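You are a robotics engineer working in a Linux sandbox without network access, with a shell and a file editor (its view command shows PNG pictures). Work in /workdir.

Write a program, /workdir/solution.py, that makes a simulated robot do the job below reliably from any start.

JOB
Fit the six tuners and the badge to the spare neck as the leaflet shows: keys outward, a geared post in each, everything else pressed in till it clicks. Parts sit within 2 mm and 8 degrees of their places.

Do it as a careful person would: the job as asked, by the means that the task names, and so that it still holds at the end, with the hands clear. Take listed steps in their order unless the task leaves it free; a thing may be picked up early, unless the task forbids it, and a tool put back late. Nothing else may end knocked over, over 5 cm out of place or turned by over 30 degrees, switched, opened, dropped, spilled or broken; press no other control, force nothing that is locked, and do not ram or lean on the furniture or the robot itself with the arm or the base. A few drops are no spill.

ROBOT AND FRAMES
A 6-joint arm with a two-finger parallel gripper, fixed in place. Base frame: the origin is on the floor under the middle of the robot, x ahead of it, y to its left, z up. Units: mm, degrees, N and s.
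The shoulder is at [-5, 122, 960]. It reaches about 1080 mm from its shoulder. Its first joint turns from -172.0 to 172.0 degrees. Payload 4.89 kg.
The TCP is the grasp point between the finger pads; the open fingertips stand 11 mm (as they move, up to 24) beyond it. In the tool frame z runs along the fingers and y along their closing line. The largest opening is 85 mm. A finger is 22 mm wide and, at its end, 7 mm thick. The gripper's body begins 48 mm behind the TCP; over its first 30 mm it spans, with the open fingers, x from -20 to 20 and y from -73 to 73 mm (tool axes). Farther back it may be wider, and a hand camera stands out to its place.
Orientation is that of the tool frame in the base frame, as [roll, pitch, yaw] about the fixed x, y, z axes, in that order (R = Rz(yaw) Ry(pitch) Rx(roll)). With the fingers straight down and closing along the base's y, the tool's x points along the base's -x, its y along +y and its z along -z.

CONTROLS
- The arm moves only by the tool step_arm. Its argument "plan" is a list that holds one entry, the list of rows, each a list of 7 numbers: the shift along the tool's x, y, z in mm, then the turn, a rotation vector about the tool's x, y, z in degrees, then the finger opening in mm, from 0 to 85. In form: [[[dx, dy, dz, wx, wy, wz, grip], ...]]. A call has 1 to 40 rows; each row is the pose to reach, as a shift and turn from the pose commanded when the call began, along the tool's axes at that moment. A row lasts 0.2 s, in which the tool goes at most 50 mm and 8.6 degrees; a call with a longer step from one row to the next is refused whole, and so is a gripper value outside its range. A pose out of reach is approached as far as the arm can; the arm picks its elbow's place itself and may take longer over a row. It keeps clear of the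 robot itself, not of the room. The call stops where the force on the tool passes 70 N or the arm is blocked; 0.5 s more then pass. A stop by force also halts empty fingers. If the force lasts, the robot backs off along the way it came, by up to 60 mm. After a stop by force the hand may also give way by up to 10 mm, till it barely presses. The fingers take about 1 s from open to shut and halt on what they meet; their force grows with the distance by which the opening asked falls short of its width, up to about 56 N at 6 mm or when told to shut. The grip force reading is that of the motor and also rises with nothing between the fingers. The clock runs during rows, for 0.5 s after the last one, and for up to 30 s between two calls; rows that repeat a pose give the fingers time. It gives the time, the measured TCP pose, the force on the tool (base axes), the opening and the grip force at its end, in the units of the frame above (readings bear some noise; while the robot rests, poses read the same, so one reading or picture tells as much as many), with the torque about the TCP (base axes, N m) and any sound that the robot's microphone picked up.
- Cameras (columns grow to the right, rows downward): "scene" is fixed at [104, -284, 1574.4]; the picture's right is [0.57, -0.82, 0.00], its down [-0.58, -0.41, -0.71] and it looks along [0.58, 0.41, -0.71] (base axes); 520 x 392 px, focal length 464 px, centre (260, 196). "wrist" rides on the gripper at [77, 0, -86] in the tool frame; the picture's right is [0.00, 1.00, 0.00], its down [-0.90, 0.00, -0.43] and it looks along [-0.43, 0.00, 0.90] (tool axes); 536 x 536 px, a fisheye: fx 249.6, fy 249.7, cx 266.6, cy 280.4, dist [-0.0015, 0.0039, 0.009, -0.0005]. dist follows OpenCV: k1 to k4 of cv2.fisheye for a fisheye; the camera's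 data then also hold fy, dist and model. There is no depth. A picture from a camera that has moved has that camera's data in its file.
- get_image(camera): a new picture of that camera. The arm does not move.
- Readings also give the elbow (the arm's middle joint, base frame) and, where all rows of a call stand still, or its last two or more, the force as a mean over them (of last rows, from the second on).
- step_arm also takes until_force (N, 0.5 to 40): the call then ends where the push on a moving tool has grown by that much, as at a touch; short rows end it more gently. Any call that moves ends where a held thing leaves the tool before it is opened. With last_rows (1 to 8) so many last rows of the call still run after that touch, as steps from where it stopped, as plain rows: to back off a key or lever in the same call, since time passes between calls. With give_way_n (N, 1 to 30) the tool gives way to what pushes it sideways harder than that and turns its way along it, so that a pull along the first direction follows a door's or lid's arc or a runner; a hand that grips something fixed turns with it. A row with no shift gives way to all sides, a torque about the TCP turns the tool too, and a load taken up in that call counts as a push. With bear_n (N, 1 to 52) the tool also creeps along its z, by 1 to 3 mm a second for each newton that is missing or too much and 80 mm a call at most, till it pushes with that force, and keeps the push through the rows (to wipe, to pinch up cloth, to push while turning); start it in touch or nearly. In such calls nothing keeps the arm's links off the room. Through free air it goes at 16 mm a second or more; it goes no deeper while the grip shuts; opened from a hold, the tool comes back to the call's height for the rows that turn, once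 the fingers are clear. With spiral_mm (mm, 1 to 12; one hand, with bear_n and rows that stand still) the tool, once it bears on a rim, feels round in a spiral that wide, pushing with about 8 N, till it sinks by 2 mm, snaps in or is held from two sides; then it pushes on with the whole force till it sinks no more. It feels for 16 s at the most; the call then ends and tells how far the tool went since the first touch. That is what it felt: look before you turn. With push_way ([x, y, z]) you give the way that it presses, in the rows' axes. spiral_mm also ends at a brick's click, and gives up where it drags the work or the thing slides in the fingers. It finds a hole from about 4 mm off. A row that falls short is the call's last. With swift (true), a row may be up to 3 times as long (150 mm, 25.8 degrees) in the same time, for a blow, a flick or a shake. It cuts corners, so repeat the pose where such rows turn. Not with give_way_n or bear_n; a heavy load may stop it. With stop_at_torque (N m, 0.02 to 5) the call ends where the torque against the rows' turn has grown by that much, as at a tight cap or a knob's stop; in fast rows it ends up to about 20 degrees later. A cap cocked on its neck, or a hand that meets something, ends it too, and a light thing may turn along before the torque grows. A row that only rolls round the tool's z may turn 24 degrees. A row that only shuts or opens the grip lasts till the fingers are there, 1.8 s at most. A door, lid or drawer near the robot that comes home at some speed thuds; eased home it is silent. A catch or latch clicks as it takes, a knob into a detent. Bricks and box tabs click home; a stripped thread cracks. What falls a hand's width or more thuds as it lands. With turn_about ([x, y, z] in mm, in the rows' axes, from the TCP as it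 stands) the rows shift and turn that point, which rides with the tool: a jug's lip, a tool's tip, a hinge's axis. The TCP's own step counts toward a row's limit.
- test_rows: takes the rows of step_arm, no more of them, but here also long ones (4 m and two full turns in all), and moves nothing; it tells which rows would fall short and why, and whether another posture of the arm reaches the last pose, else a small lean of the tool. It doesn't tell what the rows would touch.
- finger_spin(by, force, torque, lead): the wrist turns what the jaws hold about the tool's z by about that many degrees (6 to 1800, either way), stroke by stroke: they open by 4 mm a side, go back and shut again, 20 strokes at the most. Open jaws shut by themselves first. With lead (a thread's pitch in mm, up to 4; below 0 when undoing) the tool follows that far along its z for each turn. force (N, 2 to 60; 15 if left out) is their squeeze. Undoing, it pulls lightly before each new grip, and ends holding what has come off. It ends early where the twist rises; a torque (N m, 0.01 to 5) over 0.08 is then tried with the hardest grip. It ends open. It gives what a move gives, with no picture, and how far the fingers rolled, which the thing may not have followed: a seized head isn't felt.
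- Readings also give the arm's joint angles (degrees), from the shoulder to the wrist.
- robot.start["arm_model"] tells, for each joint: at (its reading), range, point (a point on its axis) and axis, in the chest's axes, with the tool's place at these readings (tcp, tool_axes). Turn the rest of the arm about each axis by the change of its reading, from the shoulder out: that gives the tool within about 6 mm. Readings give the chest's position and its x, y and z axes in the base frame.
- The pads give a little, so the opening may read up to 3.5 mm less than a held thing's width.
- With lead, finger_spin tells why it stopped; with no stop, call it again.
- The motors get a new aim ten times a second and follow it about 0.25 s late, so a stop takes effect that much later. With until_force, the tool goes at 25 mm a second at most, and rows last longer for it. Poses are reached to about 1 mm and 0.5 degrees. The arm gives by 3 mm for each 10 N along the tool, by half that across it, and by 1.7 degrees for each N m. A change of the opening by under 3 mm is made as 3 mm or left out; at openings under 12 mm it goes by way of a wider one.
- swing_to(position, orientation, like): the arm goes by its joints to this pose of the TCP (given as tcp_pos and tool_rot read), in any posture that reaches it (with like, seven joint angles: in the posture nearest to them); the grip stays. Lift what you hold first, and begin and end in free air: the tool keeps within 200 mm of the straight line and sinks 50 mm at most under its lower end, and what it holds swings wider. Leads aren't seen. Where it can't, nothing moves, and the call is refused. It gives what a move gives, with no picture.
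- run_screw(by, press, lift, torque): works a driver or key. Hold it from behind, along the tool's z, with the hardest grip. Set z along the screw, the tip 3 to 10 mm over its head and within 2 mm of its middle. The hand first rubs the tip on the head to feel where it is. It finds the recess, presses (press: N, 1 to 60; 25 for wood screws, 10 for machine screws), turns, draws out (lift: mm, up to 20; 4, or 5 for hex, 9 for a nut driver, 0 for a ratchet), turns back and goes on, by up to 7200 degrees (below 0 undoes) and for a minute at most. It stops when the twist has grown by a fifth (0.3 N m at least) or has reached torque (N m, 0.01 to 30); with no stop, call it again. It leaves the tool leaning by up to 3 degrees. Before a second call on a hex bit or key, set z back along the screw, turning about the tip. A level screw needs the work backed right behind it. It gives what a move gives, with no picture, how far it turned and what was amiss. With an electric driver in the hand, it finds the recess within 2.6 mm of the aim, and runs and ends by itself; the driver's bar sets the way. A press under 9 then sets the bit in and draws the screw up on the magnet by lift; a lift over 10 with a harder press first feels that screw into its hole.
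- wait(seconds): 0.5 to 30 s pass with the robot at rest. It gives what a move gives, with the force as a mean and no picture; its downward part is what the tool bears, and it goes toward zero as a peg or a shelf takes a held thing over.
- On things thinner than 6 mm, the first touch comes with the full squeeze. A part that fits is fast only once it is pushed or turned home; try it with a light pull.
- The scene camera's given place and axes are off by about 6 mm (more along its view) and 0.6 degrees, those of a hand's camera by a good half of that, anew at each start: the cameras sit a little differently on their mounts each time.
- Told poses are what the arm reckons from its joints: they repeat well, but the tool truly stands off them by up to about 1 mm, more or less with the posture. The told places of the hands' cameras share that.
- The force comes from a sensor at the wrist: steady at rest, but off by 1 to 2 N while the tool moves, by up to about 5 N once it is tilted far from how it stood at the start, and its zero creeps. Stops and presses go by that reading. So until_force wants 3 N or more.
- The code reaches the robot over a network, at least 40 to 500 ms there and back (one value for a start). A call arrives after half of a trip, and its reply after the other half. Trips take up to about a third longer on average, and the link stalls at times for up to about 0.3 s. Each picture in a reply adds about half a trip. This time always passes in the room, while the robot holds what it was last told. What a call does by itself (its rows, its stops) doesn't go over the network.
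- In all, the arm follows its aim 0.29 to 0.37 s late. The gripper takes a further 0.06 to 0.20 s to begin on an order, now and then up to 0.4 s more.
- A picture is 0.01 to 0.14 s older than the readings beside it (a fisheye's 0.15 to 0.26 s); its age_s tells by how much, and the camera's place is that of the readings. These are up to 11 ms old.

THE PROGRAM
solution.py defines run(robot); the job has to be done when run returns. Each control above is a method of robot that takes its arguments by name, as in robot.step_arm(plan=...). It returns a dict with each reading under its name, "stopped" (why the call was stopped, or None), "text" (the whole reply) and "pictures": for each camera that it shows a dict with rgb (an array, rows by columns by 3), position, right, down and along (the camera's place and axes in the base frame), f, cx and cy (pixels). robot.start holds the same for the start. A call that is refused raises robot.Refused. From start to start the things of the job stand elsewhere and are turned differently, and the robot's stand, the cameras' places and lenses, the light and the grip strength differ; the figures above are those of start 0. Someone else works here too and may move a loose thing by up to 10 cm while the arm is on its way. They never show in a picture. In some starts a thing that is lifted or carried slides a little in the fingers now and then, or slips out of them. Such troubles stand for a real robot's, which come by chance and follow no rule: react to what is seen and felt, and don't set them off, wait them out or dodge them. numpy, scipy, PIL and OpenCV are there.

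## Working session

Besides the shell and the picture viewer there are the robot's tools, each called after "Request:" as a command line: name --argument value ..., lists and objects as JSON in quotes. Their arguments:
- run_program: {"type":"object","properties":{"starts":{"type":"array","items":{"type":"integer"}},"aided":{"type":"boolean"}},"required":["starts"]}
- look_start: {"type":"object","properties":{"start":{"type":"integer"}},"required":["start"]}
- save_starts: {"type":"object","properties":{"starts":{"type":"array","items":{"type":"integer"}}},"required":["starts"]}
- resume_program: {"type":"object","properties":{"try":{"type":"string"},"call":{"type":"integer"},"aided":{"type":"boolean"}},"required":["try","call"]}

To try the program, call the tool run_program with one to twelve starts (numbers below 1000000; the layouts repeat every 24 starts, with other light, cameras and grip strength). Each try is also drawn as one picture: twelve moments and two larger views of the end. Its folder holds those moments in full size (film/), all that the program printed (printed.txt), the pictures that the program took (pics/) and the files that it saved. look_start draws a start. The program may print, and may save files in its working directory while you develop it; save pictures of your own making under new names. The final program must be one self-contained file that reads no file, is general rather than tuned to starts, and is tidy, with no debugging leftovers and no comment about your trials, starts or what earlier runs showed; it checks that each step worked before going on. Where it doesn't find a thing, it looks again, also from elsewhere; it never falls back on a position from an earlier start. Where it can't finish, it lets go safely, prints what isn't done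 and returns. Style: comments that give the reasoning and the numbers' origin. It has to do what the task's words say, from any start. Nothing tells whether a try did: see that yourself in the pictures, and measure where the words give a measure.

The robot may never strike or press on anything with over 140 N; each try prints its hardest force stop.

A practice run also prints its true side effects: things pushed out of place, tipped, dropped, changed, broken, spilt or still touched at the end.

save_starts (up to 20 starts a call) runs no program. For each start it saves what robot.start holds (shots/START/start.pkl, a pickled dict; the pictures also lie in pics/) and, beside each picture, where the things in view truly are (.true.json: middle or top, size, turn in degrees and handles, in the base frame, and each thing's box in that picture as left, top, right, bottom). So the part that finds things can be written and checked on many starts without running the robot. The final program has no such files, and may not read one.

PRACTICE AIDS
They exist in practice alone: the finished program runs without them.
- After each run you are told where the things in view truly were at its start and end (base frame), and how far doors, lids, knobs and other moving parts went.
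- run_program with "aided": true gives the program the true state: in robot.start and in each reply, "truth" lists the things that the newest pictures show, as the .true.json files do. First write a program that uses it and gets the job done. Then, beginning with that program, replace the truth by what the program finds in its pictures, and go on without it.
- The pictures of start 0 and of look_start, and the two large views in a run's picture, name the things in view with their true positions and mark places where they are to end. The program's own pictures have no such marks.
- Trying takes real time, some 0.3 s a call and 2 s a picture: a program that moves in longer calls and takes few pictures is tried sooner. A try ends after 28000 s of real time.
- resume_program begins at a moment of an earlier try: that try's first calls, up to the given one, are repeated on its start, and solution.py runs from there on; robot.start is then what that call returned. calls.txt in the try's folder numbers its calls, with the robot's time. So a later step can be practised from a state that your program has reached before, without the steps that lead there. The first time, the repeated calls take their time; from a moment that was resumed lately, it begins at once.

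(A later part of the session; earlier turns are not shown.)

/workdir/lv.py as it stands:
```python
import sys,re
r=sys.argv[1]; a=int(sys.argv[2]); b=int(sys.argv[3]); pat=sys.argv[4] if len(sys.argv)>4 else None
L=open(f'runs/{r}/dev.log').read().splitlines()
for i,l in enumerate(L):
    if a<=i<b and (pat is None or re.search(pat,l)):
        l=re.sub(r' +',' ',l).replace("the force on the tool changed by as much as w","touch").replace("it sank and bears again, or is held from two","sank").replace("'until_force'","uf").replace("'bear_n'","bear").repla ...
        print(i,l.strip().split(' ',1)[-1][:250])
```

Request:
run_program --starts '[56,57,58,59,60,61]' --aided true

```text
start 56: the program ran to its end; ended at 3169 s after 1241 calls; force stops 0; side effects: none; picture: runs/017_start56/film.png
truly, at the start (base frame, mm): geared post middle [425.0, -321.0, 762.0], turned 132.0 degrees; geared post middle [535.0, -325.0, 762.0], turned 97.0 degrees; geared post middle [482.0, -592.0, 762.0], turned 4.0 degrees; geared post middle [494.0, -300.0, 762.0], turned -51.0 degrees; geared post middle [538.0, -443.0, 762.0], turned -171.0 degrees; geared post middle [429.0, -594.0, 762.0], turned 64.0 degrees; treble tuner middle [751.0, -106.0, 752.0], turned 77.0 degrees; treble tuner middle [676.0, -180.0, 749.0], turned -29.0 degrees; treble tuner middle [565.0, -180.0, 762.0], turned -135.0 degrees; bass tuner middle [793.0, -39.0, 750.0], turned -133.0 degrees; bass tuner middle [832.0, 72.0, 752.0], turned 91.0 degrees; bass tuner middle [608.0, -250.0, 750.0], turned -46.0 degrees; tuner cap middle [336.0, -374.0, 763.0], turned -135.0 degrees; tuner cap middle [367.0, -405.0, 763.0], turned -135.0 degrees; tuner cap middle [397.0,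 -435.0, 763.0], turned -135.0 degrees; tuner cap middle [428.0, -465.0, 763.0], turned -135.0 degrees
truly, at the end (base frame, mm): geared post middle [659.0, -313.0, 781.0], turned 170.0 degrees; geared post middle [565.0, -344.0, 781.0], turned 129.0 degrees; treble tuner middle [668.0, -328.0, 792.0], turned -136.0 degrees; treble tuner middle [606.0, -390.0, 792.0], turned -135.0 degrees; treble tuner middle [637.0, -359.0, 792.0], turned -136.0 degrees; bass tuner middle [550.0, -335.0, 792.0], turned -134.0 degrees; bass tuner middle [582.0, -304.0, 792.0], turned -135.0 degrees; bass tuner middle [613.0, -272.0, 792.0], turned -135.0 degrees; tuner cap middle [336.0, -374.0, 763.0], turned -135.0 degrees; tuner cap middle [367.0, -405.0, 763.0], turned -135.0 degrees; tuner cap middle [397.0, -435.0, 763.0], turned -135.0 degrees; tuner cap middle [428.0, -465.0, 763.0], turned -135.0 degrees; tuner cap middle [458.0, -496.0, 763.0], turned -135.0 degrees; tuner cap middle [488.0, -526.0, 763.0], turned -135.0 degrees; pearl badge middle [716.0, -328.0, 747.0], turned -2.0 degrees; badge holder middle [460.0, -261.0, 747.0], turned -135.0 degrees
Setback: the fingers met something on their way to the cap.
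Setback: the cap is not in the fingers as it should be.
Setback: the cap is no longer where it was.
Setback: the fingers met something on their way to the cap.
Setback: the cap is no longer where it was.
Setback: the fingers met something on their way to the cap.
Setback: the fingers met something on their way to the cap.
Setback: the cap is no longer where it was.
Setback: the part does not go in.
Setback: the bass tuner is not in the fingers as it should be.
Setback: there is no bass tuner where one was expected.
Setback: the post is not in the fingers as it should be.
Setback: the post is not in the fingers as it should be.
Setback: there is no post where one was expected.
Setback: there is no post where one was expected.
Setback: there is no post where one was expected.
Setback: there is no post where one was expected.
Setback: there is no post where one was expected.
Setback: there is no post where one was expected.
Setback: the post is not in the fingers as it should be.
Setback: there is no room to grip the post.
Setback: there is no room to grip the post.
Setback: there is no post where one was expected.
Setback: there is no room to grip the post.
Setback: there is no post where one was expected.
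Setback: there is no room to grip the post.
Setback: the post is no longer where it was.
Setback: there is no post where one was expected.
Setback: the post is not in the fingers as it should be.
Setback: the post is not in the fingers as it should be.
Setback: the post is not in the fingers as it should be.
Setback: the post is no longer where it was.
Setback: the post is not in the fingers as it should be.
Setback: the post is not in the fingers as it should be.
Setback: there is no post where one was expected.
Setback: the post is not in the fingers as it should be.
Setback: there is no post where one was expected.
Setback: the post is no longer where it was.
Stopping: a post could not be fitted. Not fitted: 1 x post, 6 x cap, 1 x badge.

start 57: the program did not end by itself; ended at 86 s after 68 calls; force stops 0; side effects: none; picture: runs/017_start57/film.png
truly, at the start (base frame, mm): geared post middle [577.0, -28.0, 762.0], turned -32.0 degrees; geared post middle [1045.0, -64.0, 762.0], turned -11.0 degrees; geared post middle [706.0, 95.0, 762.0], turned 162.0 degrees; geared post middle [996.0, -41.0, 762.0], turned -41.0 degrees; geared post middle [877.0, 185.0, 762.0], turned -96.0 degrees; geared post middle [757.0, -126.0, 762.0], turned -76.0 degrees; treble tuner middle [720.0, 620.0, 752.0], turned -105.0 degrees; treble tuner middle [742.0, 154.0, 752.0], turned -172.0 degrees; treble tuner middle [585.0, 63.0, 750.0], turned -147.0 degrees; bass tuner middle [752.0, 363.0, 752.0], turned 83.0 degrees; bass tuner middle [763.0, 258.0, 748.0], turned 54.0 degrees; bass tuner middle [620.0, 223.0, 762.0], turned -86.0 degrees; tuner cap middle [658.0, -51.0, 763.0], turned -88.0 degrees; tuner cap middle [701.0, -50.0, 763.0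], turned -88.0 degrees; tuner cap middle [744.0, -48.0, 763.0], turned -88.0 degrees; tuner cap middle [787.0, -46.0, 763.0], turned -88.0 degrees
truly, at the end (base frame, mm): geared post middle [577.0, -28.0, 762.0], turned -32.0 degrees; geared post middle [1045.0, -64.0, 762.0], turned -11.0 degrees; geared post middle [706.0, 95.0, 762.0], turned 162.0 degrees; geared post middle [996.0, -41.0, 762.0], turned -41.0 degrees; geared post middle [877.0, 185.0, 762.0], turned -96.0 degrees; geared post middle [757.0, -126.0, 762.0], turned -76.0 degrees; treble tuner middle [742.0, 154.0, 752.0], turned -172.0 degrees; treble tuner middle [585.0, 63.0, 750.0], turned -147.0 degrees; bass tuner middle [752.0, 363.0, 752.0], turned 83.0 degrees; bass tuner middle [763.0, 258.0, 748.0], turned 54.0 degrees; bass tuner middle [620.0, 223.0, 762.0], turned -86.0 degrees; tuner cap middle [658.0, -51.0, 763.0], turned -88.0 degrees; tuner cap middle [701.0, -50.0, 763.0], turned -88.0 degrees; tuner cap middle [744.0, -48.0, 763.0], turned -88.0 degrees; tuner cap middle [787.0, -46.0, 763.0], turned -88.0 degrees; tuner cap middle [830.0, -45.0, 763.0], turned -88.0 degrees

start 58: the program ran to its end; ended at 3787 s after 1581 calls; force stops 1, the hardest at 70 N; side effects: none; picture: runs/017_start58/film.png
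truly, at the start (base frame, mm): geared post middle [610.0, 4.0, 762.0], turned 97.0 degrees; geared post middle [699.0, -14.0, 762.0], turned -24.0 degrees; geared post middle [592.0, 78.0, 762.0], turned 122.0 degrees; geared post middle [868.0, 143.0, 762.0], turned -74.0 degrees; geared post middle [713.0, 52.0, 762.0], turned 144.0 degrees; geared post middle [635.0, 115.0, 762.0], turned 146.0 degrees; treble tuner middle [565.0, 165.0, 752.0], turned -162.0 degrees; treble tuner middle [764.0, 298.0, 750.0], turned -69.0 degrees; treble tuner middle [571.0, 297.0, 750.0], turned 14.0 degrees; bass tuner middle [672.0, 545.0, 750.0], turned -16.0 degrees; bass tuner middle [753.0, 369.0, 752.0], turned -113.0 degrees; bass tuner middle [582.0, -67.0, 752.0], turned -109.0 degrees; tuner cap middle [662.0, -148.0, 763.0], turned -86.0 degrees; tuner cap middle [705.0, -145.0, 763.0], turned -86.0 degrees; tuner cap middle [748.0, -142.0, 763.0], turned -86.0 degrees; tuner cap middle [791.0, -139.0, 763.0], turned -86.0 degrees
truly, at the end (base frame, mm): geared post middle [610.0, 4.0, 762.0], turned 97.0 degrees; geared post middle [699.0, -14.0, 762.0], turned -24.0 degrees; geared post middle [592.0, 78.0, 762.0], turned 122.0 degrees; geared post middle [744.0, -90.0, 766.0], turned 14.0 degrees; geared post middle [713.0, 52.0, 762.0], turned 144.0 degrees; geared post middle [635.0, 115.0, 762.0], turned 146.0 degrees; treble tuner middle [854.0, 141.0, 792.0], turned -89.0 degrees; treble tuner middle [854.0, 52.0, 792.0], turned -91.0 degrees; treble tuner middle [854.0, 97.0, 792.0], turned -89.0 degrees; bass tuner middle [776.0, 52.0, 792.0], turned -88.0 degrees; bass tuner middle [741.0, 356.0, 755.0], turned 111.0 degrees; bass tuner middle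 [776.0, 96.0, 792.0], turned -89.0 degrees; tuner cap middle [662.0, -148.0, 763.0], turned -86.0 degrees; tuner cap middle [705.0, -145.0, 763.0], turned -86.0 degrees; tuner cap middle [748.0, -142.0, 763.0], turned -86.0 degrees; tuner cap middle [791.0, -139.0, 763.0], turned -86.0 degrees
Setback: there is no bass tuner where one was expected.
Setback: there is no bass tuner where one was expected.
Setback: no loose bass tuner is to be seen.
Setback: no loose bass tuner is to be seen.
Setback: there is no bass tuner where one was expected.
Setback: there is no bass tuner where one was expected.
Setback: no loose bass tuner is to be seen.
Setback: there is no bass tuner where one was expected.
Setback: there is no bass tuner where one was expected.
Setback: no loose bass tuner is to be seen.
Setback: there is no bass tuner where one was expected.
Setback: no loose bass tuner is to be seen.
Setback: there is no bass tuner where one was expected.
Setback: no loose bass tuner is to be seen.
Setback: no loose bass tuner is to be seen.
Setback: there is no bass tuner where one was expected.
Setback: no loose bass tuner is to be seen.
Setback: there is no bass tuner where one was expected.
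Setback: there is no bass tuner where one was expected.
Setback: no loose bass tuner is to be seen.
Setback: no loose bass tuner is to be seen.
Setback: there is no bass tuner where one was expected.
Setback: no loose bass tuner is to be seen.
Setback: there is no bass tuner where one was expected.
Setback: there is no bass tuner where one was expected.
Setback: no loose bass tuner is to be seen.
Setback: there is no bass tuner where one was expected.
Setback: no loose bass tuner is to be seen.
Stopping: a bass tuner could not be fitted. Not fitted: 1 x bass tuner, 6 x post, 6 x cap, 1 x badge.

start 59: the program ran to its end; ended at 1310 s after 495 calls; force stops 0; side effects: none; picture: runs/017_start59/film.png
truly, at the start (base frame, mm): geared post middle [719.0, 149.0, 762.0], turned -101.0 degrees; geared post middle [584.0, 221.0, 762.0], turned -28.0 degrees; geared post middle [768.0, -48.0, 762.0], turned -168.0 degrees; geared post middle [731.0, 322.0, 762.0], turned -170.0 degrees; geared post middle [591.0, 174.0, 762.0], turned -162.0 degrees; geared post middle [414.0, 186.0, 762.0], turned -36.0 degrees; treble tuner middle [608.0, 612.0, 752.0], turned -69.0 degrees; treble tuner middle [527.0, 422.0, 762.0], turned -90.0 degrees; treble tuner middle [454.0, 255.0, 750.0], turned -2.0 degrees; bass tuner middle [504.0, 660.0, 750.0], turned -41.0 degrees; bass tuner middle [593.0, 480.0, 752.0], turned -125.0 degrees; bass tuner middle [493.0, 372.0, 762.0], turned -90.0 degrees; tuner cap middle [509.0, 5.0, 763.0], turned -87.0 degrees; tuner cap middle [552.0, 7.0, 763.0], turned -87.0 degrees; tuner cap middle [595.0, 9.0, 763.0], turned -87.0 degrees; tuner cap middle [638.0, 11.0, 763.0], turned -87.0 degrees
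truly, at the end (base frame, mm): treble tuner middle [704.0, 246.0, 792.0], turned -90.0 degrees; treble tuner middle [704.0, 290.0, 792.0], turned -90.0 degrees; bass tuner middle [626.0, 203.0, 792.0], turned -92.0 degrees; bass tuner middle [626.0, 246.0, 792.0], turned -90.0 degrees; bass tuner middle [626.0, 291.0, 792.0], turned -90.0 degrees; tuner cap middle [643.0, 206.0, 803.0], turned -117.0 degrees; tuner cap middle [643.0, 294.0, 803.0], turned -120.0 degrees; tuner cap middle [643.0, 250.0, 803.0], turned -148.0 degrees; tuner cap middle [687.0, 294.0, 803.0], turned -119.0 degrees; tuner cap middle [687.0, 250.0, 803.0], turned -90.0 degrees; pearl badge middle [665.0, 167.0, 789.0], turned -75.0 degrees; badge holder middle [510.0, 190.0, 747.0], turned -90.0 degrees; tuner holder middle [510.0, 450.0, 750.0], turned -90.0 degrees; gear holder middle [615.0, 34.0, 760.0], turned -87.0 degrees; leaflet middle [882.0, 318.0, 873.0], turned -86.0 degrees
All parts are fitted.

start 60: the program did not end by itself; ended at 92 s after 68 calls; force stops 0; side effects: none; picture: runs/017_start60/film.png
truly, at the start (base frame, mm): geared post middle [585.0, -312.0, 762.0], turned -177.0 degrees; geared post middle [633.0, -187.0, 762.0], turned -12.0 degrees; geared post middle [462.0, -385.0, 762.0], turned 138.0 degrees; geared post middle [591.0, -239.0, 762.0], turned 97.0 degrees; geared post middle [728.0, -549.0, 762.0], turned -28.0 degrees; geared post middle [392.0, -497.0, 762.0], turned -39.0 degrees; treble tuner middle [607.0, -431.0, 752.0], turned -161.0 degrees; treble tuner middle [742.0, -216.0, 762.0], turned -135.0 degrees; treble tuner middle [900.0, -189.0, 752.0], turned -13.0 degrees; bass tuner middle [1008.0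, -19.0, 750.0], turned -174.0 degrees; bass tuner middle [798.0, -457.0, 752.0], turned -58.0 degrees; bass tuner middle [682.0, -227.0, 762.0], turned -135.0 degrees; tuner cap middle [446.0, -476.0, 763.0], turned -131.0 degrees; tuner cap middle [479.0, -504.0, 763.0], turned -131.0 degrees; tuner cap middle [511.0, -532.0, 763.0], turned -131.0 degrees; tuner cap middle [544.0, -560.0, 763.0], turned -131.0 degrees
truly, at the end (base frame, mm): geared post middle [585.0, -312.0, 762.0], turned -177.0 degrees; geared post middle [633.0, -187.0, 762.0], turned -12.0 degrees; geared post middle [462.0, -385.0, 762.0], turned 138.0 degrees; geared post middle [591.0, -239.0, 762.0], turned 97.0 degrees; geared post middle [728.0, -549.0, 762.0], turned -28.0 degrees; geared post middle [392.0, -497.0, 762.0], turned -39.0 degrees; treble tuner middle [607.0, -431.0, 752.0], turned -161.0 degrees; treble tuner middle [742.0, -216.0, 762.0], turned -135.0 degrees; treble tuner middle [900.0, -189.0, 752.0], turned -13.0 degrees; bass tuner middle [798.0, -457.0, 752.0], turned -58.0 degrees; bass tuner middle [682.0, -227.0, 762.0], turned -135.0 degrees; tuner cap middle [446.0, -476.0, 763.0], turned -131.0 degrees; tuner cap middle [479.0, -504.0, 763.0], turned -131.0 degrees; tuner cap middle [511.0, -532.0, 763.0], turned -131.0 degrees; tuner cap middle [544.0, -560.0, 763.0], turned -131.0 degrees; tuner cap middle [576.0, -588.0, 763.0], turned -131.0 degrees

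start 61: the program ran to its end; ended at 3785 s after 1450 calls; force stops 0; side effects: none; picture: runs/017_start61/film.png
truly, at the start (base frame, mm): geared post middle [699.0, 529.0, 762.0], turned -69.0 degrees; geared post middle [656.0, 569.0, 762.0], turned 100.0 degrees; geared post middle [689.0, 384.0, 762.0], turned 30.0 degrees; geared post middle [454.0, 808.0, 762.0], turned 90.0 degrees; geared post middle [641.0, 376.0, 762.0], turned 63.0 degrees; geared post middle [385.0, 616.0, 762.0], turned 120.0 degrees; treble tuner middle [58.0, 838.0, 750.0], turned 143.0 degrees; treble tuner middle [270.0, 614.0, 762.0], turned -47.0 degrees; treble tuner middle [438.0, 733.0, 752.0], turned 3.0 degrees; bass tuner middle [177.0, 664.0, 762.0], turned -47.0 degrees; bass tuner middle [164.0, 839.0, 752.0], turned 129.0 degrees; bass tuner middle [249.0, 747.0, 752.0], turned -134.0 degrees; tuner cap middle [475.0, 339.0, 763.0], turned -47.0 degrees; tuner cap middle [506.0, 369.0, 763.0], turned -47.0 degrees; tuner cap middle [538.0, 398.0, 763.0], turned -47.0 degrees; tuner cap middle [569.0, 428.0, 763.0], turned -47.0 degrees
truly, at the end (base frame, mm): treble tuner middle [500.0, 637.0, 792.0], turned -45.0 degrees; treble tuner middle [531.0, 606.0, 792.0], turned -45.0 degrees; treble tuner middle [469.0, 667.0, 792.0], turned -46.0 degrees; bass tuner middle [414.0, 613.0, 792.0], turned -45.0 degrees; bass tuner middle [445.0, 581.0, 792.0], turned -44.0 degrees; bass tuner middle [477.0, 550.0, 792.0], turned -44.0 degrees; tuner cap middle [424.0, 627.0, 803.0], turned -61.0 degrees; tuner cap middle [455.0, 596.0, 803.0], turned -92.0 degrees; tuner cap middle [486.0, 565.0, 803.0], turned -93.0 degrees; tuner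 cap middle [455.0, 658.0, 803.0], turned -84.0 degrees; tuner cap middle [517.0, 596.0, 803.0], turned -65.0 degrees; tuner cap middle [486.0, 627.0, 803.0], turned -47.0 degrees; pearl badge middle [529.0, 553.0, 789.0], turned -151.0 degrees; badge holder middle [403.0, 460.0, 747.0], turned -45.0 degrees; tuner holder middle [238.0, 623.0, 750.0], turned -47.0 degrees; gear holder middle [536.0, 431.0, 760.0], turned -47.0 degrees
Setback: there is no room to grip the treble tuner.
Setback: there is no room to grip the treble tuner.
Setback: there is no room to grip the treble tuner.
Setback: there is no treble tuner where one was expected.
Setback: no loose treble tuner is to be seen.
Setback: no loose treble tuner is to be seen.
Setback: no loose treble tuner is to be seen.
Setback: no loose treble tuner is to be seen.
Setback: no loose treble tuner is to be seen.
Setback: no loose treble tuner is to be seen.
Setback: no loose treble tuner is to be seen.
Setback: no loose treble tuner is to be seen.
Setback: no loose treble tuner is to be seen.
Setback: there is no treble tuner where one was expected.
Setback: no loose treble tuner is to be seen.
Setback: no loose treble tuner is to be seen.
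Setback: no loose treble tuner is to be seen.
Setback: no loose treble tuner is to be seen.
Setback: no loose treble tuner is to be seen.
Setback: no loose treble tuner is to be seen.
All parts are fitted.
```

```bash
cd /workdir && for s in 57 60; do echo == $s; ls runs/017_start$s; cat runs/017_start$s/printed.txt | tail; cat runs/017_start$s/dev.log | cut -c1-200; tail -3 runs/017_start$s/calls.txt; done; free -m; dmesg 2>/dev/null | tail -5
```

```text
== 57
calls.txt
dev.log
film
film.png
pics
printed.txt
solution.py
  31  neck [814.8 150.3 739.9] -0.043495137541701714 mount [ 83.1  -1.1 -89.5]
  31  >survey [9]
 126   found <tr [-96.3 469.4  12.7] tilt 47 key -24 s0.59> <tr [-73.3   4.6  11.6] tilt 49 key -93 s0.41> <tr [-229.5  -87.3   10.1] tilt 20 key -53 s0.39> <tr [-51.7 111.1  11.4] tilt 48 key 6 s0.37
 126   found <ba [-63.8 212.6  12.4] tilt 49 key 2 s0.41> <ba [-195.7   72.4   22.6] tilt 1 key -174 s0.36> 
 126   found <po [-238.  -177.8   23.9] tilt 0 key 90 s0.49> <po [-108.9  -55.5   23.1] tilt 0 key 90 s0.48> <po [62.1 35.5 23. ] tilt 1 key 90 s0.47> <po [ -58.3 -276.    22.8] tilt 1 key 90 s0.46> <
 126   found <ca [  57.7 -192.8   22.7] tilt 0 key 90 s0.53> <ca [ -71.4 -197.8   22.9] tilt 0 key 90 s0.49> <ca [-114.  -199.5   22.8] tilt 0 key 90 s0.41> <ca [  14.6 -194.3   22.9] tilt 0 key 90 s0
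 126   found <ba [-86.5 295.4   6.4] tilt 0 key 90 s0.60> <ba [-156.4 -201.4   18.3] tilt 0 key 90 s0.34> 
 184   found <ba [-52.6 107.9   8.2] tilt 46 key -19 s0.52> <ba [-63.8 212.6  12.4] tilt 49 key 2 s0.41> <ba [-195.7   72.4   22.6] tilt 1 key -174 s0.36> {'thorough': True}
 184   found <ca [  57.7 -192.8   22.7] tilt 0 key 90 s0.53> <ca [ -71.4 -197.8   22.9] tilt 0 key 90 s0.49> <ca [-114.  -199.5   22.8] tilt 0 key 90 s0.41> <ca [  14.6 -194.3   22.9] tilt 0 key 90 s0
 184  >clear_head
66 84.0 s get_image
67 85.6 s step_arm
68 85.7 s get_image
== 60
calls.txt
dev.log
film
film.png
pics
printed.txt
solution.py
  22  neck [ 718.1 -434.4  739.9] -44.787150416237026 mount [ 74.2   2.6 -84.7]
  22  >survey [9]
 245   found <tr [-80.9 -75.8  11.5] tilt 47 key -35 s0.65> <tr [-137.3  171.9   21.8] tilt 2 key -0 s0.58> <tr [-44.  301.8  11.9] tilt 47 key 112 s0.54> 
 245   found <ba [-86.7 499.7   9.1] tilt 22 key 139 s0.64> <ba [-171.4  121.9   21.9] tilt 3 key -180 s0.59> <ba [72.5 41.4 11.5] tilt 46 key -94 s0.55> 
 245   found <po [-180.2   -7.4   22.7] tilt 1 key 135 s0.53> <po [-216.8 -145.4   22.8] tilt 1 key 135 s0.51> <po [-234.9  115.8   22.7] tilt 0 key 135 s0.50> <po [-186.6 -274.    22.2] tilt 0 key 13
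 245   found <ca [-120.9 -217.5   22.5] tilt 0 key 135 s0.66> <ca [  50.9 -205.1   22.7] tilt 0 key 135 s0.65> <ca [-163.9 -220.5   22.5] tilt 0 key 135 s0.64> <ca [   7.9 -208.3   22.7] tilt 0 key 13
 245   found <ba [-233.8 -215.4    5.7] tilt 0 key 135 s0.76> 
 245  >clear_head
66 90.1 s get_image
67 92.2 s step_arm
68 92.3 s get_image
               total        used        free      shared  buff/cache   available
Mem:            3984         296        3755          13         112        3687
Swap:              0           0           0
```

```bash
cd /workdir && python lv.py 017_start56 0 130 | cut -c1-220
```

```text
0 neck [611.6 -328.3 739.9] -45.06228348882854 mount [76.5 1.1 -81.6]
1 >survey [9]
2 found <tr [-59.1 256. 11.9] tilt 49 key -158 s0.53> <tr [-137.8 71.3 21.9] tilt 2 key -0 s0.50>
3 found <ba [-76.7 332.8 9.2] tilt 22 key 180 s0.67> <ba [-58.8 53.2 9.4] tilt 21 key -94 s0.63> <ba [-128.2 438.5 11.8] tilt 48 key 55 s0.45> <ba [-57.2 149.2 10.6] tilt 27 key 61 s0.34>
4 found <po [58. -316.8 23.3] tilt 0 key 135 s0.68> <po [28.3 -133.2 22.5] tilt 0 key 135 s0.65> <po [-137.7 -127.1 23.] tilt 1 key 135 s0.57> <po [94.7 -278. 23.3] tilt 0 key 135 s0.54> <po [-103.6 -63.3 22.6] tilt 0 ke
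5 found <ca [-162. -227.1 22.5] tilt 0 key 135 s0.65> <ca [52.8 -227.1 22.6] tilt 0 key 135 s0.64> <ca [9.8 -227. 22.3] tilt 0 key 135 s0.62> <ca [-32.9 -227. 22.5] tilt 0 key 135 s0.59> <ca [-76. -227. 22.3] tilt 0 key 
6 found <ba [73. 74.4 6.] tilt 0 key 135 s0.65>
7 found <tr [-59.1 256. 11.9] tilt 49 key -158 s0.53> <tr [-58.9 150.1 9.] tilt 39 key 97 s0.50> <tr [-137.8 71.3 21.9] tilt 2 key -0 s0.50> {'thorough': True}
8 >clear_head
9 <inspect <post [-56.5 -52.3 22.8] tilt 1 key 135 s0.44>
10 take <plan 5.8 w13 tilt 1> -> <post [52.7 -174.5 32.8] tilt 0 key -120 s0.00>
11 lastlook pic35 s0.60 moved [-0. -0. -0.] [-0. -0. 0.1]
12 regard pic36 moved [-0.2 -0. 0.] [-0. 0. 0.3] lean 0 truth-est [0.2 0.2 0.] tilt 2 vs 0
13 <let_go <post [53. -174.3 32.6] tilt 0 key -120 s0.44>
14 <inspect <cap [-50.9 63.3 11.] tilt 90 key 87 s0.23>
15 take <plan 12.1 w22 tilt 20> -> <cap [-177.8 509.2 11.3] tilt 52 key 105 s0.00>
16 lastlook pic40 s0.21 moved [1.3 1.2 0.] [-0. -0. 2.4]
17 send#95 t205.3 {uf: 5} @[-62.5 65.4 33.5] off [-0.3 0.7 3.5] tilt 20 F [-0.2, 0.7, 0.1] w 31.2 touch
18 !bring ('the fingers met something on their way to the cap')
19 <inspect <cap [-55.4 70.3 4.2] tilt 180 key 135 s0.26>
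20 take <plan 53.9 w22 tilt 30> -> <cap [-195.4 515.4 14.7] tilt 108 key 103 s0.00>
21 lastlook pic44 s0.12 moved [-0.7 -0.1 -0.] [0. 0. 0.]
22 !bring ('the cap is not in the fingers as it should be')
23 <let_go <cap [-55.8 69.8 4.2] tilt 180 key 135 s0.26>
24 >search_for <cap [-55.8 69.8 4.2] tilt 180 key 135 s0.26>
25 <fixtures_stand True
26 found <ca [-162. -227.1 22.5] tilt 0 key 135 s0.65> <ca [52.8 -227.1 22.6] tilt 0 key 135 s0.64> <ca [9.8 -227. 22.3] tilt 0 key 135 s0.62> <ca [-32.9 -227. 22.5] tilt 0 key 135 s0.59> <ca [-76. -227. 22.3] tilt 0 key
27 <inspect <cap [-47.4 75.7 10.9] tilt 90 key -167 s0.31>
28 >drag <cap [-47.4 75.7 10.9] tilt 90 key -167 s0.31> <plan 77.8 w0 tilt 12>
29 lastlook pic54 s0.00 moved [0. 0. 0.] [0. 0. 0.]
30 !drag ('the cap is no longer where it was')
31 !bring ('the cap is no longer where it was')
32 <inspect <cap [-46.3 71.2 4.3] tilt 180 key 135 s0.26>
33 >drag <cap [-46.3 71.2 4.3] tilt 180 key 135 s0.26> <plan 108.5 w0 tilt 36>
34 lastlook pic58 s0.31 moved [-0.2 0.3 -0.] [-0. 0. 0.]
35 send#150 t349.8 {uf: 5} @[-62.6 84.2 41.] off [-0.6 5.5 6.7] tilt 36 F [0.4, 0.7, 0.1] w 0.0 touch
36 !drag ('the fingers met something on their way to the cap')
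37 !bring ('the fingers met something on their way to the cap')
38 <inspect <cap [-44.7 63.2 11.1] tilt 90 key -21 s0.39>
39 >drag <cap [-44.7 63.2 11.1] tilt 90 key -21 s0.39> <plan 103.1 w0 tilt 12>
40 lastlook pic62 s0.00 moved [0. 0. 0.] [0. 0. 0.]
41 !drag ('the cap is no longer where it was')
42 !bring ('the cap is no longer where it was')
43 <inspect <cap [-43.9 67.2 11.2] tilt 90 key 3 s0.29>
44 >drag <cap [-43.9 67.2 11.2] tilt 90 key 3 s0.29> <plan 107.4 w0 tilt 12>
45 lastlook pic66 s0.28 moved [0.4 0.2 -0.] [-0. 0. -1.5]
46 send#177 t419.5 {uf: 5} @[-47. 67.5 74.] off [2.1 -4.4 26.] tilt 12 F [-0.8, 1.0, -0.1] w 0.0 touch
47 !drag ('the fingers met something on their way to the cap')
48 !bring ('the fingers met something on their way to the cap')
49 <inspect <cap [-43.8 66.9 10.8] tilt 90 key 2 s0.32>
50 >drag <cap [-43.8 66.9 10.8] tilt 90 key 2 s0.32> <plan 124.6 w0 tilt 12>
51 lastlook pic70 s0.33 moved [0.4 0.2 -0.] [0. -0. -0.4]
52 send#190 t451.0 {uf: 5} @[-46.1 67. 74.5] off [2.5 -5.1 26.8] tilt 12 F [-0.7, 0.2, 0.9] w 0.0 touch
53 !drag ('the fingers met something on their way to the cap')
54 !bring ('the fingers met something on their way to the cap')
55 <inspect <cap [-43.7 66.5 10.7] tilt 90 key 1 s0.30>
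56 >drag <cap [-43.7 66.5 10.7] tilt 90 key 1 s0.30> <plan 136.6 w0 tilt 12>
57 lastlook pic74 s0.00 moved [0. 0. 0.] [0. 0. 0.]
58 !drag ('the cap is no longer where it was')
59 !bring ('the cap is no longer where it was')
60 <inspect <cap [-43.7 68.9 11.5] tilt 90 key -4 s0.33>
61 >drag <cap [-43.7 68.9 11.5] tilt 90 key -4 s0.33> <plan 101.7 w0 tilt 12>
62 lastlook pic78 s0.22 moved [1.6 -0.6 0.] [-0. 0. -1.5]
63 send#217 t520.5 {bear: 8} @[-53.6 74. 42.1] off [0.4 0.3 -4.4] tilt 12 F [-0.18, 1.92, 4.09] w 0.0
64 send#218 t523.7 {bear: 8} @[-82.1 90. 25.4] off [0.3 -2.4 -16.7] tilt 12 F [0.1, -5.6, 9.3] w 0.0
65 >fit_one treble
66 <inspect <treble [-59.3 255.9 11.9] tilt 48 key -158 s0.55>
67 >drag <treble [-59.3 255.9 11.9] tilt 48 key -158 s0.55> <plan 73.6 w0 tilt 0>
68 lastlook pic82 s0.51 moved [0.3 0.1 0.] [0. -0. -0.3]
69 send#233 t572.3 {bear: 8} @[-47.6 263.2 49.6] off [0.3 0. -0.4] tilt 0 F [-1.91, 0.19, 7.4] w 0.0
70 send#234 t574.6 {bear: 8} @[-61. 278. 48.6] off [1. 0. -1.] tilt 1 F [2.1, 0.8, 4.8] w 0.0
71 <inspect <treble [-69.5 263.2 16.3] tilt 92 key -166 s0.49>
72 take <plan 24.6 w18 tilt 22> -> <treble [-189.4 523.1 13.1] tilt 20 key 176 s0.00>
73 lastlook pic86 s0.51 moved [0.4 0.1 0.] [-0. -0. -0.1]
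74 <let_go <treble [-189. 523.2 13.2] tilt 20 key 176 s0.49>
75 <inspect <treble [-60.1 150.2 9.2] tilt 34 key 97 s0.65>
76 take <plan 7.9 w18 tilt 26> -> <treble [38.9 -47.5 51.5] tilt 0 key 0 s0.00>
77 lastlook pic90 s0.66 moved [-0.2 -0.1 -0.] [0. -0. -0.2]
78 regard pic91 moved [-2.4 -0.1 -0.6] [-0.6 -4.5 -4.2] lean 6 truth-est [0.7 -0.9 1.1] tilt 2 vs 5
79 send#273 t690.2 {uf: 5} @[22.5 -38.4 90.6] off [0.5 0.7 11.1] tilt 6 F [0.0, 0.8, 0.4] w 17.6 touch
80 send#274 t707.7 {bear: 10, sp: 3} @[20.9 -39.7 88.] off [-2.1 0.2 -2.6] tilt 5 F [0.58, 1.94, 7.28] w 17.2
81 regard pic92 moved [-1. -0. -1.3] [-0.6 9.7 -3.1] lean 15 truth-est [1.8 0.1 -0.6] tilt 12 vs 10
82 send#279 t718.0 {uf: 5} @[22.4 -43.7 88.8] off [0.2 -0.3 10.1] tilt 15 F [0.2, 1.8, 0.1] w 17.2 touch
83 send#280 t734.2 {bear: 10, sp: 5} @[20.5 -41.6 87.6] off [0.1 2.9 -1.2] tilt 16 F [0.71, 1.91, 7.07] w 17.2 sank
84 !bring ('the part does not go in')
85 <let_go <treble [-193.8 477.8 12.8] tilt 9 key 116 s0.65>
86 <inspect <treble [-181.7 480.8 12.2] tilt 48 key 133 s0.49>
87 take <plan 11.9 w18 tilt 20> -> <treble [38.9 -47.5 51.5] tilt 0 key 0 s0.00>
88 lastlook pic96 s0.46 moved [0.2 0. -0.] [-0. -0. 0.2]
89 regard pic97 moved [-0.3 0. -0.1] [-0.2 -0.4 -0.4] lean 30 truth-est [0.4 0.3 -0.4] tilt 2 vs 1
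90 send#303 t808.0 {uf: 5} @[21.5 -37. 82.4] off [-0.2 0.1 1.4] tilt 30 F [0.4, 0.9, 1.7] w 18.0 touch
91 send#304 t809.9 {bear: 30} @[21.8 -36.5 77.] off [0.5 0.1 -5.4] tilt 30 F [-3.93, 3.27, 18.92] w 18.0 ['heard: snap']
92 <let_go <treble [39.1 -47.5 47.7] tilt 1 key 0 s0.49>
93 >fit_one treble
94 <inspect <treble [-138.5 71. 22.3] tilt 2 key -0 s0.55>
95 take <plan 6.2 w18 tilt 2> -> <treble [38.9 -3.4 51.5] tilt 0 key 0 s0.00>
96 lastlook pic101 s0.38 moved [0.3 0.1 -0.] [0. -0. 1.]
97 regard pic102 moved [-0.2 0. 0.3] [-0. -0.8 0.4] lean 1 truth-est [-0.3 -0.3 -0.8] tilt 1 vs 0
98 send#325 t862.9 {bear: 30} @[22. 7.3 77.4] off [-0.3 -0.1 -4.2] tilt 1 F [-4.15, 4.58, 21.25] w 18.0 ['heard: snap']
99 <let_go <treble [39.1 -3.8 48.9] tilt 0 key -0 s0.55>
100 >fit_one treble
101 <inspect <treble [-189.6 521.7 10.1] tilt 21 key 177 s0.57>
102 take <plan 7.4 w18 tilt 21> -> <treble [38.9 40.7 51.5] tilt 0 key 0 s0.00>
103 lastlook pic106 s0.65 moved [0.6 0.3 -0.] [-0. 0. -1.]
104 regard pic107 moved [-0.1 0.1 0.3] [-0. 0.5 -0.9] lean 0 truth-est [-0.3 0.8 -0.2] tilt 1 vs 1
105 send#347 t925.0 {uf: 5} @[21.3 51.8 80.3] off [0. -0.7 1.6] tilt 0 F [-0.2, 1.2, 0.5] w 17.6 touch
106 send#348 t926.9 {bear: 30} @[21. 52.3 77.2] off [0.1 0.6 -3.1] tilt 1 F [-4.53, 4.74, 20.66] w 17.6 ['heard: snap']
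107 <let_go <treble [39. 40.5 50.1] tilt 0 key -0 s0.57>
108 >fit_one bass
109 <inspect <bass [-77.1 332.6 9.8] tilt 22 key 180 s0.63>
110 take <plan 66.6 w18 tilt 22> -> <bass [-38.9 -47.4 51.5] tilt 0 key -180 s0.00>
111 lastlook pic111 s0.58 moved [0.4 -0.2 -0.] [0. -0. -0.9]
112 regard pic112 moved [-0.2 0. 0.5] [0. -1.6 -0.6] lean 2 truth-est [1.1 -0.4 -0.4] tilt 1 vs 2
113 send#369 t990.3 {bear: 30} @[-25.1 -36.8 80.1] off [-0.4 -0.1 -4.1] tilt 3 F [-4.13, 5.49, 20.61] w 17.6 ['heard: snap']
114 <let_go <bass [-38.6 -47.6 48.6] tilt 1 key 180 s0.63>
115 >fit_one bass
116 <inspect <bass [-128.5 438.2 12.3] tilt 47 key 55 s0.50>
117 take <plan 9.5 w18 tilt 37> -> <bass [-38.9 -3.3 51.5] tilt 0 key 180 s0.00>
118 lastlook pic116 s0.44 moved [-0.3 -0.1 -0.] [0. -0. -0.1]
119 send#387 t1040.4 {uf: 20} @[-152.2 427.4 87.1] off [-0.2 -0.1 -27.7] tilt 38 F [0.5, 1.0, -0.9] w 0.0 the held thing left the tool; the commanded p
120 !bring ('the bass is not in the fingers as it should be')
121 <let_go <bass [-128.8 437.5 62.5] tilt 47 key 55 s0.50>
122 >search_for <bass [-128.8 437.5 62.5] tilt 47 key 55 s0.50>
123 <fixtures_stand True
124 found <ba [-112.3 449.2 10.3] tilt 21 key -15 s0.56> {'thorough': True}
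125 <inspect <bass [-112.4 449.2 10.2] tilt 21 key -16 s0.53>
126 take <plan 7.7 w18 tilt 21> -> <bass [-38.9 -3.3 51.5] tilt 0 key 180 s0.00>
127 lastlook pic127 s0.59 moved [0.7 0.3 -0.] [-0. 0. 1.6]
128 regard pic128 moved [0. -0.1 0.] [0. 0.7 0.6] lean 1 truth-est [-0.4 0.6 -0.1] tilt 0 vs 1
129 send#422 t1126.1 {uf: 5} @[-20.7 7.8 80.3] off [0.1 -0.1 1.9] tilt 0 F [-0.8, 1.3, 0.4] w 17.6 touch
```

```bash
cd /workdir && python lv.py 017_start56 130 420 | grep -v -E "lastlook|>fit_one|fixtures_stand" | cut -c1-200
```

```text
130 send#423 t1128.0 {bear: 30} @[-20.7 8.1 77.2] off [0.2 0.2 -3.1] tilt 1 F [-4.76, 5.24, 20.76] w 17.6 ['heard: snap']
131 <let_go <bass [-38.8 -3. 50.4] tilt 0 key 179 s0.53>
133 >survey
134 found <ba [-58.4 47.7 9.4] tilt 21 key -141 s0.58>
135 found <po [53.2 -174.3 26.7] tilt 0 key 135 s0.54> <po [-137.4 -127.2 22.7] tilt 1 key 135 s0.52> <po [28.7 -133.1 22.4] tilt 0 key 135 s0.50> <po [95.2 -277.7 22.2] tilt 1 key 135 s0.48> <po [59.
136 found <ca [-33.1 -227. 22.4] tilt 0 key 135 s0.64> <ca [9.8 -226.9 22.3] tilt 0 key 135 s0.62> <ca [-162.2 -227.1 22.7] tilt 0 key 135 s0.61> <ca [52.8 -226.8 22.3] tilt 0 key 135 s0.58> <ca [-76.
137 found <ba [72.8 74.6 6.2] tilt 0 key 135 s0.62> <ba [229.8 -256. 6.5] tilt 0 key 135 s0.26>
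138 <inspect <bass [-58.2 47.5 9.5] tilt 21 key -141 s0.63>
139 >drag <bass [-58.2 47.5 9.5] tilt 21 key -141 s0.63> <plan 67.1 w0 tilt 12>
141 send#477 t1250.6 {bear: 8} @[-57.4 55.1 51.5] off [0.1 -0.1 -0.4] tilt 12 F [-2.29, 2.11, 6.52] w 0.0
142 send#478 t1253.9 {bear: 8} @[-82.6 80.1 31.1] off [-0.1 0.5 -20.4] tilt 12 F [-1.3, 0.9, -0.3] w 0.0
143 !inspect ('there is no bass where one was expected')
144 >search_for <bass [-82.8 72.2 9.5] tilt 21 key -141 s0.63>
146 found <ba [-48.1 44.3 12.1] tilt 47 key -148 s0.55> {'thorough': True}
147 <inspect <bass [-48.1 44.3 12.3] tilt 47 key -148 s0.52>
148 >drag <bass [-48.1 44.3 12.3] tilt 47 key -148 s0.52> <plan 80.8 w0 tilt 12>
150 send#512 t1348.5 {bear: 8} @[-65. 22.5 34.6] off [0. 0. -10.7] tilt 12 F [-1.73, 1.76, 3.7] w 0.0
151 send#513 t1351.9 {bear: 8} @[-97.1 23.1 25.4] off [2.4 -1.5 -9.2] tilt 12 F [2.9, -2.1, 7.1] w 0.0
152 <inspect <bass [-71.5 50.6 8.9] tilt 46 key -100 s0.56>
153 take <plan 10.7 w18 tilt 30> -> <bass [-38.9 40.8 51.5] tilt 0 key 180 s0.00>
155 regard pic168 moved [-0.3 -0.2 0.7] [-0.9 0.9 -2.4] lean 21 truth-est [0.8 -1.1 -1.] tilt 0 vs 1
156 send#534 t1408.9 {bear: 30} @[-22.6 39. 77.2] off [0.4 -0.1 -6.2] tilt 21 F [-3.55, 5.66, 18.34] w 18.0 ['heard: snap']
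157 <let_go <bass [-39. 41.4 46.2] tilt 0 key -180 s0.56>
159 <inspect <post [28.7 -132.8 22.7] tilt 0 key 135 s0.56>
160 take <plan 6.6 w13 tilt 0> -> <post [22. -44. 51.7] tilt 0 key 165 s0.00>
162 send#553 t1458.0 {} @[21.7 -52.4 142.1] off [-6.2 -6.2 0.8] tilt 0 F [-1.3, 0.7, -0.8] w 0.0 the held thing left the tool; the commanded p
163 !bring ('the post is not in the fingers as it should be')
164 <let_go <post [22. -52.7 101.3] tilt 0 key 162 s0.56>
165 >search_for <post [22. -52.7 101.3] tilt 0 key 162 s0.56>
166 seated [173, 174, 175] False
168 found <po [53.4 -174.9 26.6] tilt 0 key 135 s0.61> <po [-103.8 -65. 23.3] tilt 4 key 135 s0.55> <po [-137.4 -127.2 22.7] tilt 1 key 135 s0.52> <po [95.2 -277.7 22.2] tilt 1 key 135 s0.48> <po [59.
169 <inspect <post [-26.2 -62.4 53.5] tilt 76 key 95 s0.27>
170 take <plan 18.9 w13 tilt 59> -> <post [22. -44.1 51.7] tilt 0 key 45 s0.00>
172 !bring ('the post is not in the fingers as it should be')
173 <let_go <post [-26.6 -62.2 53.5] tilt 76 key 97 s0.27>
174 >search_for <post [-26.6 -62.2 53.5] tilt 76 key 97 s0.27>
176 found <po [53.2 -174.9 26.7] tilt 0 key 135 s0.63> <po [-103.5 -63.4 22.8] tilt 0 key 135 s0.56> <po [-137.6 -127.5 22.5] tilt 1 key 135 s0.56> <po [95.2 -277.7 22.2] tilt 1 key 135 s0.48> <po [59
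177 <inspect <post [53.1 -174.8 26.8] tilt 0 key 135 s0.44>
178 take <plan 8.8 w13 tilt 0> -> <post [22. -44.1 51.7] tilt 0 key -120 s0.00>
180 regard pic196 moved [0.1 -0. 0.1] [-0. 0. 0.] lean 0 truth-est [1.2 -0. 0.2] tilt 0 vs 0
181 <let_go <post [21.8 -44.2 52.4] tilt 0 key -120 s0.44>
182 seated [197] True
184 <inspect <post [-102.9 -63.2 23.] tilt 2 key 135 s0.42>
185 take <plan 6.5 w13 tilt 2> -> <post [22. 0. 51.7] tilt 0 key 150 s0.00>
187 regard pic202 moved [0. -0. 0.] [0. 0.1 0.2] lean 0 truth-est [1.2 -0.1 -0.2] tilt 1 vs 0
188 <let_go <post [22.3 0.6 51.9] tilt 0 key 150 s0.42>
189 seated [203] True
191 <inspect <post [-137.7 -127.1 23.1] tilt 0 key 135 s0.47>
192 take <plan 6.5 w13 tilt 0> -> <post [22. 44.2 51.7] tilt 0 key 165 s0.00>
194 regard pic208 moved [-0.6 0. -0.4] [0. -0.1 -0.] lean 0 truth-est [1.2 -0.2 0.7] tilt 0 vs 0
195 send#660 t1720.8 {uf: 5} @[22.6 43.9 115.2] off [0.3 -0.1 23.9] tilt 0 F [-1.0, 1.3, 0.0] w 12.4 touch
196 send#661 t1725.0 {bear: 10, sp: 3} @[22.5 43.2 88.] off [-0.6 -0.5 -27.2] tilt 0 F [-1.3, 2.33, 4.17] w 12.4 sank
197 <let_go <post [22.3 43.4 48.4] tilt 0 key 165 s0.47>
198 seated [209] True
200 <inspect <post [95. -277.3 22.9] tilt 2 key 135 s0.53>
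201 take <plan 7.4 w13 tilt 2> -> <post [-22.1 -44.1 51.7] tilt 0 key -90 s0.00>
203 regard pic214 moved [0.2 0. 0.1] [-0. 0.1 -0.3] lean 0 truth-est [1.3 -0.6 0.7] tilt 1 vs 0
204 <let_go <post [-22.2 -44.2 51.8] tilt 0 key -90 s0.53>
205 seated [215] True
207 <inspect <post [58.5 -316.5 23.3] tilt 1 key 135 s0.44>
208 take <plan 6.5 w13 tilt 1> -> <post [-22. 0.1 51.7] tilt 0 key 165 s0.00>
210 regard pic220 moved [-0. -0. 0.1] [-0. 0. 0.] lean 0 truth-est [1.2 0.5 0.9] tilt 1 vs 0
211 send#703 t1832.7 {uf: 5} @[-21.8 -0.5 117.3] off [-0.2 -0.1 25.3] tilt 0 F [-0.8, 1.4, -0.1] w 12.4 touch
212 send#704 t1841.2 {bear: 10, sp: 3} @[-23.1 -0.5 88.2] off [-0.9 0.9 -29.1] tilt 1 F [-1.42, 1.43, 4.9] w 12.4 sank
213 <let_go <post [-22.6 -0.2 47.9] tilt 1 key 165 s0.44>
214 seated [221] True
216 !inspect ('there is no post where one was expected')
217 !inspect ('there is no post where one was expected')
218 !inspect ('there is no post where one was expected')
219 >survey
220 found <po [83.4 -419.9 23.7] tilt 13 key 135 s0.24> <po [-82.9 -283. 20.] tilt 2 key 135 s0.22> <po [33.9 27.7 70.8] tilt 4 key 135 s0.21>
221 found <ca [52.8 -227.1 22.9] tilt 0 key 135 s0.67> <ca [9.9 -227.2 22.8] tilt 0 key 135 s0.63> <ca [-76.1 -227.2 22.8] tilt 0 key 135 s0.61> <ca [-33. -227.2 22.7] tilt 0 key 135 s0.61> <ca [-162.
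222 found <ba [73.1 74.2 6.] tilt 0 key 135 s0.66> <ba [-201.9 -291.2 6.] tilt 0 key 135 s0.26>
223 found <po [83.4 -419.9 23.7] tilt 13 key 135 s0.24> <po [-82.9 -283. 20.] tilt 2 key 135 s0.22> <po [33.9 27.7 70.8] tilt 4 key 135 s0.21> {'thorough': True}
224 !inspect ('there is no post where one was expected')
225 !inspect ('there is no post where one was expected')
226 seated [256, 257, 258] False
227 !inspect ('there is no post where one was expected')
228 >survey
229 found <po [-18.1 13.2 70.9] tilt 2 key 135 s0.26> <po [16.8 -11.5 72.4] tilt 3 key 135 s0.22> <po [17.3 12.8 70.8] tilt 2 key 135 s0.22>
230 found <ca [9.9 -227.1 22.5] tilt 0 key 135 s0.66> <ca [-32.9 -227.1 22.5] tilt 0 key 135 s0.64> <ca [52.8 -227.2 22.4] tilt 0 key 135 s0.62> <ca [-75.9 -227. 22.4] tilt 0 key 135 s0.61> <ca [-161.
231 found <ba [73.1 74.2 6.3] tilt 0 key 135 s0.58> <ba [-207.8 -293.7 5.5] tilt 0 key 135 s0.23>
232 found <po [157.6 189.5 7.] tilt 94 key -14 s0.28> <po [-18.1 13.2 70.9] tilt 2 key 135 s0.26> <po [16.8 -11.5 72.4] tilt 3 key 135 s0.22> {'thorough': True}
233 <inspect <post [-34. -2.3 74.] tilt 6 key 135 s0.30>
234 take <plan 6.5 w13 tilt 6> -> <post [-22. 44.1 51.7] tilt 0 key 135 s0.00>
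236 !bring ('the post is not in the fingers as it should be')
237 <let_go <post [-33.3 -1.4 74.] tilt 6 key 134 s0.30>
238 >search_for <post [-33.3 -1.4 74.] tilt 6 key 134 s0.30>
240 found <po [157.6 189.5 7.] tilt 94 key -14 s0.28> <po [-21.8 108.4 7.1] tilt 90 key 4 s0.25> <po [-155.1 -61.3 36.7] tilt 177 key 135 s0.24> {'thorough': True}
241 <inspect <post [157.8 189. 7.2] tilt 94 key -12 s0.21>
242 !bring ('there is no room to grip the post')
243 <inspect <post [-21.6 108.3 8.] tilt 95 key -0 s0.20>
244 !bring ('there is no room to grip the post')
245 seated [299, 300, 301] False
246 !inspect ('there is no post where one was expected')
247 <inspect <post [158. 189.2 7.3] tilt 95 key -12 s0.20>
248 !bring ('there is no room to grip the post')
249 !inspect ('there is no post where one was expected')
250 <inspect <post [158.1 189.5 7.4] tilt 94 key -12 s0.21>
251 !bring ('there is no room to grip the post')
252 >survey
253 found <po [164. 213.9 21.3] tilt 1 key 135 s0.20> <po [-180. -247.6 35.8] tilt 5 key 135 s0.30>
254 found <ca [-162.2 -227. 22.6] tilt 0 key 135 s0.62> <ca [-119.4 -227.1 22.4] tilt 0 key 135 s0.60> <ca [52.7 -226.9 22.2] tilt 0 key 135 s0.60> <ca [9.6 -226.9 22.2] tilt 0 key 135 s0.59> <ca [-76
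255 found <ba [72.8 74.5 6.2] tilt 0 key 135 s0.62> <ba [229.9 -256. 6.4] tilt 0 key 135 s0.27>
256 found <po [164. 213.9 21.3] tilt 1 key 135 s0.20> <po [-180. -247.6 35.8] tilt 5 key 135 s0.30> {'thorough': True}
257 seated [332, 333, 334] False
258 <inspect <post [157.9 198.8 5.9] tilt 90 key -5 s0.25>
259 >drag <post [157.9 198.8 5.9] tilt 90 key -5 s0.25> <plan 140.0 w0 tilt 36>
261 !drag ('the post is no longer where it was')
262 !bring ('the post is no longer where it was')
263 !inspect ('there is no post where one was expected')
264 >survey
265 found <po [132.6 -209.3 24.4] tilt 3 key 135 s0.23> <po [12.8 -36.2 72.4] tilt 2 key 135 s0.21> <po [-83.1 -283.1 22.1] tilt 2 key 135 s0.21>
266 found <ca [52.9 -227.2 23.1] tilt 0 key 135 s0.66> <ca [-32.8 -227.3 22.6] tilt 0 key 135 s0.63> <ca [-75.9 -227.2 22.6] tilt 0 key 135 s0.63> <ca [10. -227.2 22.9] tilt 0 key 135 s0.62> <ca [-161
267 found <ba [73.1 74.2 6.] tilt 0 key 135 s0.62> <ba [-201.4 -291.2 6.2] tilt 0 key 135 s0.29>
268 found <po [-109.6 339.1 23.1] tilt 75 key -5 s0.30> <po [-162.2 -155.3 45.9] tilt 88 key 91 s0.27> <po [132.6 -209.3 24.4] tilt 3 key 135 s0.23> {'thorough': True}
269 <inspect <post [-111.7 332. 22.5] tilt 82 key 4 s0.21>
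270 take <plan 21.5 w13 tilt 52> -> <post [-22. 44. 58.2] tilt 0 key -15 s0.00>
272 !bring ('the post is not in the fingers as it should be')
273 <let_go <post [-111.9 332. 22.5] tilt 82 key 6 s0.21>
274 >search_for <post [-111.9 332. 22.5] tilt 82 key 6 s0.21>
276 found <po [-162.2 -155.3 45.9] tilt 88 key 91 s0.27> <po [132.6 -209.3 24.4] tilt 3 key 135 s0.23> {'thorough': True}
277 <inspect <post [-170. -159.4 44.2] tilt 74 key 96 s0.25>
278 take <plan 19.6 w13 tilt 34> -> <post [-22. 44.1 58.2] tilt 0 key -135 s0.00>
280 !bring ('the post is not in the fingers as it should be')
281 <let_go <post [-169.1 -159.6 44.2] tilt 74 key 98 s0.25>
282 >search_for <post [-169.1 -159.6 44.2] tilt 74 key 98 s0.25>
284 found <po [-136.2 -60.2 15.4] tilt 84 key 5 s0.33> <po [-174.1 -60.4 16.4] tilt 80 key -1 s0.29> <po [-171.3 -159.6 42.4] tilt 82 key 95 s0.28> {'thorough': True}
285 seated [379, 380, 381] False
286 <inspect <post [-136.2 -60.4 15.5] tilt 80 key 5 s0.29>
287 take <plan 19.5 w13 tilt 60> -> <post [-22. 44. 51.7] tilt 0 key 15 s0.00>
289 !bring ('the post is not in the fingers as it should be')
290 <let_go <post [-137.1 -60.4 15.5] tilt 80 key 6 s0.29>
291 >search_for <post [-137.1 -60.4 15.5] tilt 80 key 6 s0.29>
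293 found <po [-173.7 -60.6 15.6] tilt 82 key -2 s0.33> <po [-111.3 66.5 22.4] tilt 90 key 175 s0.25> <po [-41.7 -81.2 54.2] tilt 85 key 173 s0.24> {'thorough': True}
294 <inspect <post [-40.7 -50.2 69.6] tilt 2 key 135 s0.31>
295 take <plan 6.5 w13 tilt 2> -> <post [-22. 44.1 51.7] tilt 0 key 135 s0.00>
297 !bring ('the post is no longer where it was')
298 <inspect <post [-34.5 -44. 70.3] tilt 2 key 135 s0.31>
299 take <plan 6.6 w13 tilt 2> -> <post [-22. 44.2 51.7] tilt 0 key 165 s0.00>
301 !bring ('the post is not in the fingers as it should be')
302 <let_go <post [-34.4 -45.4 70.3] tilt 2 key 135 s0.31>
303 >search_for <post [-34.4 -45.4 70.3] tilt 2 key 135 s0.31>
305 found <po [-173.7 -60.6 15.6] tilt 82 key -2 s0.33> <po [-111.3 66.5 22.4] tilt 90 key 175 s0.25> <po [-154.8 -60. 36.8] tilt 179 key 135 s0.21> {'thorough': True}
306 <inspect <post [-174.1 -60.6 16.] tilt 80 key -2 s0.31>
307 take <plan 17.9 w13 tilt 60> -> <post [-22. 44. 51.7] tilt 0 key 15 s0.00>
309 !bring ('the post is not in the fingers as it should be')
310 <let_go <post [-174. -60.5 16.] tilt 80 key -1 s0.31>
311 >search_for <post [-174. -60.5 16.] tilt 80 key -1 s0.31>
313 found <po [-111.3 66.5 22.4] tilt 90 key 175 s0.25> <po [-171.2 -157.7 41.4] tilt 85 key 89 s0.23> <po [-136.8 -60.5 15.4] tilt 81 key 174 s0.30> {'thorough': True}
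314 seated [420, 421, 422] False
315 !inspect ('there is no post where one was expected')
316 <inspect <post [-191.4 -160.3 20.7] tilt 3 key 135 s0.22>
317 take <plan 9.4 w13 tilt 3> -> <post [-22.1 44.1 51.7] tilt 0 key -90 s0.00>
319 !bring ('the post is not in the fingers as it should be')
320 <let_go <post [-193. -161.6 20.6] tilt 4 key 135 s0.22>
321 >search_for <post [-193. -161.6 20.6] tilt 4 key 135 s0.22>
323 found <po [-162. -199. 16.2] tilt 85 key 94 s0.26> <po [-162.1 -246.8 18.8] tilt 89 key 85 s0.23> <po [-163.5 -198.4 44.1] tilt 86 key 94 s0.22> {'thorough': True}
324 !inspect ('there is no post where one was expected')
325 <inspect <post [-169.8 -245.9 14.3] tilt 77 key 85 s0.22>
326 take <plan 20.7 w13 tilt 45> -> <post [-22.1 44.1 58.2] tilt 0 key -90 s0.00>
328 !bring ('the post is no longer where it was')
329 !fit_one ('a post could not be fitted')
330 >withdraw
331 end
```

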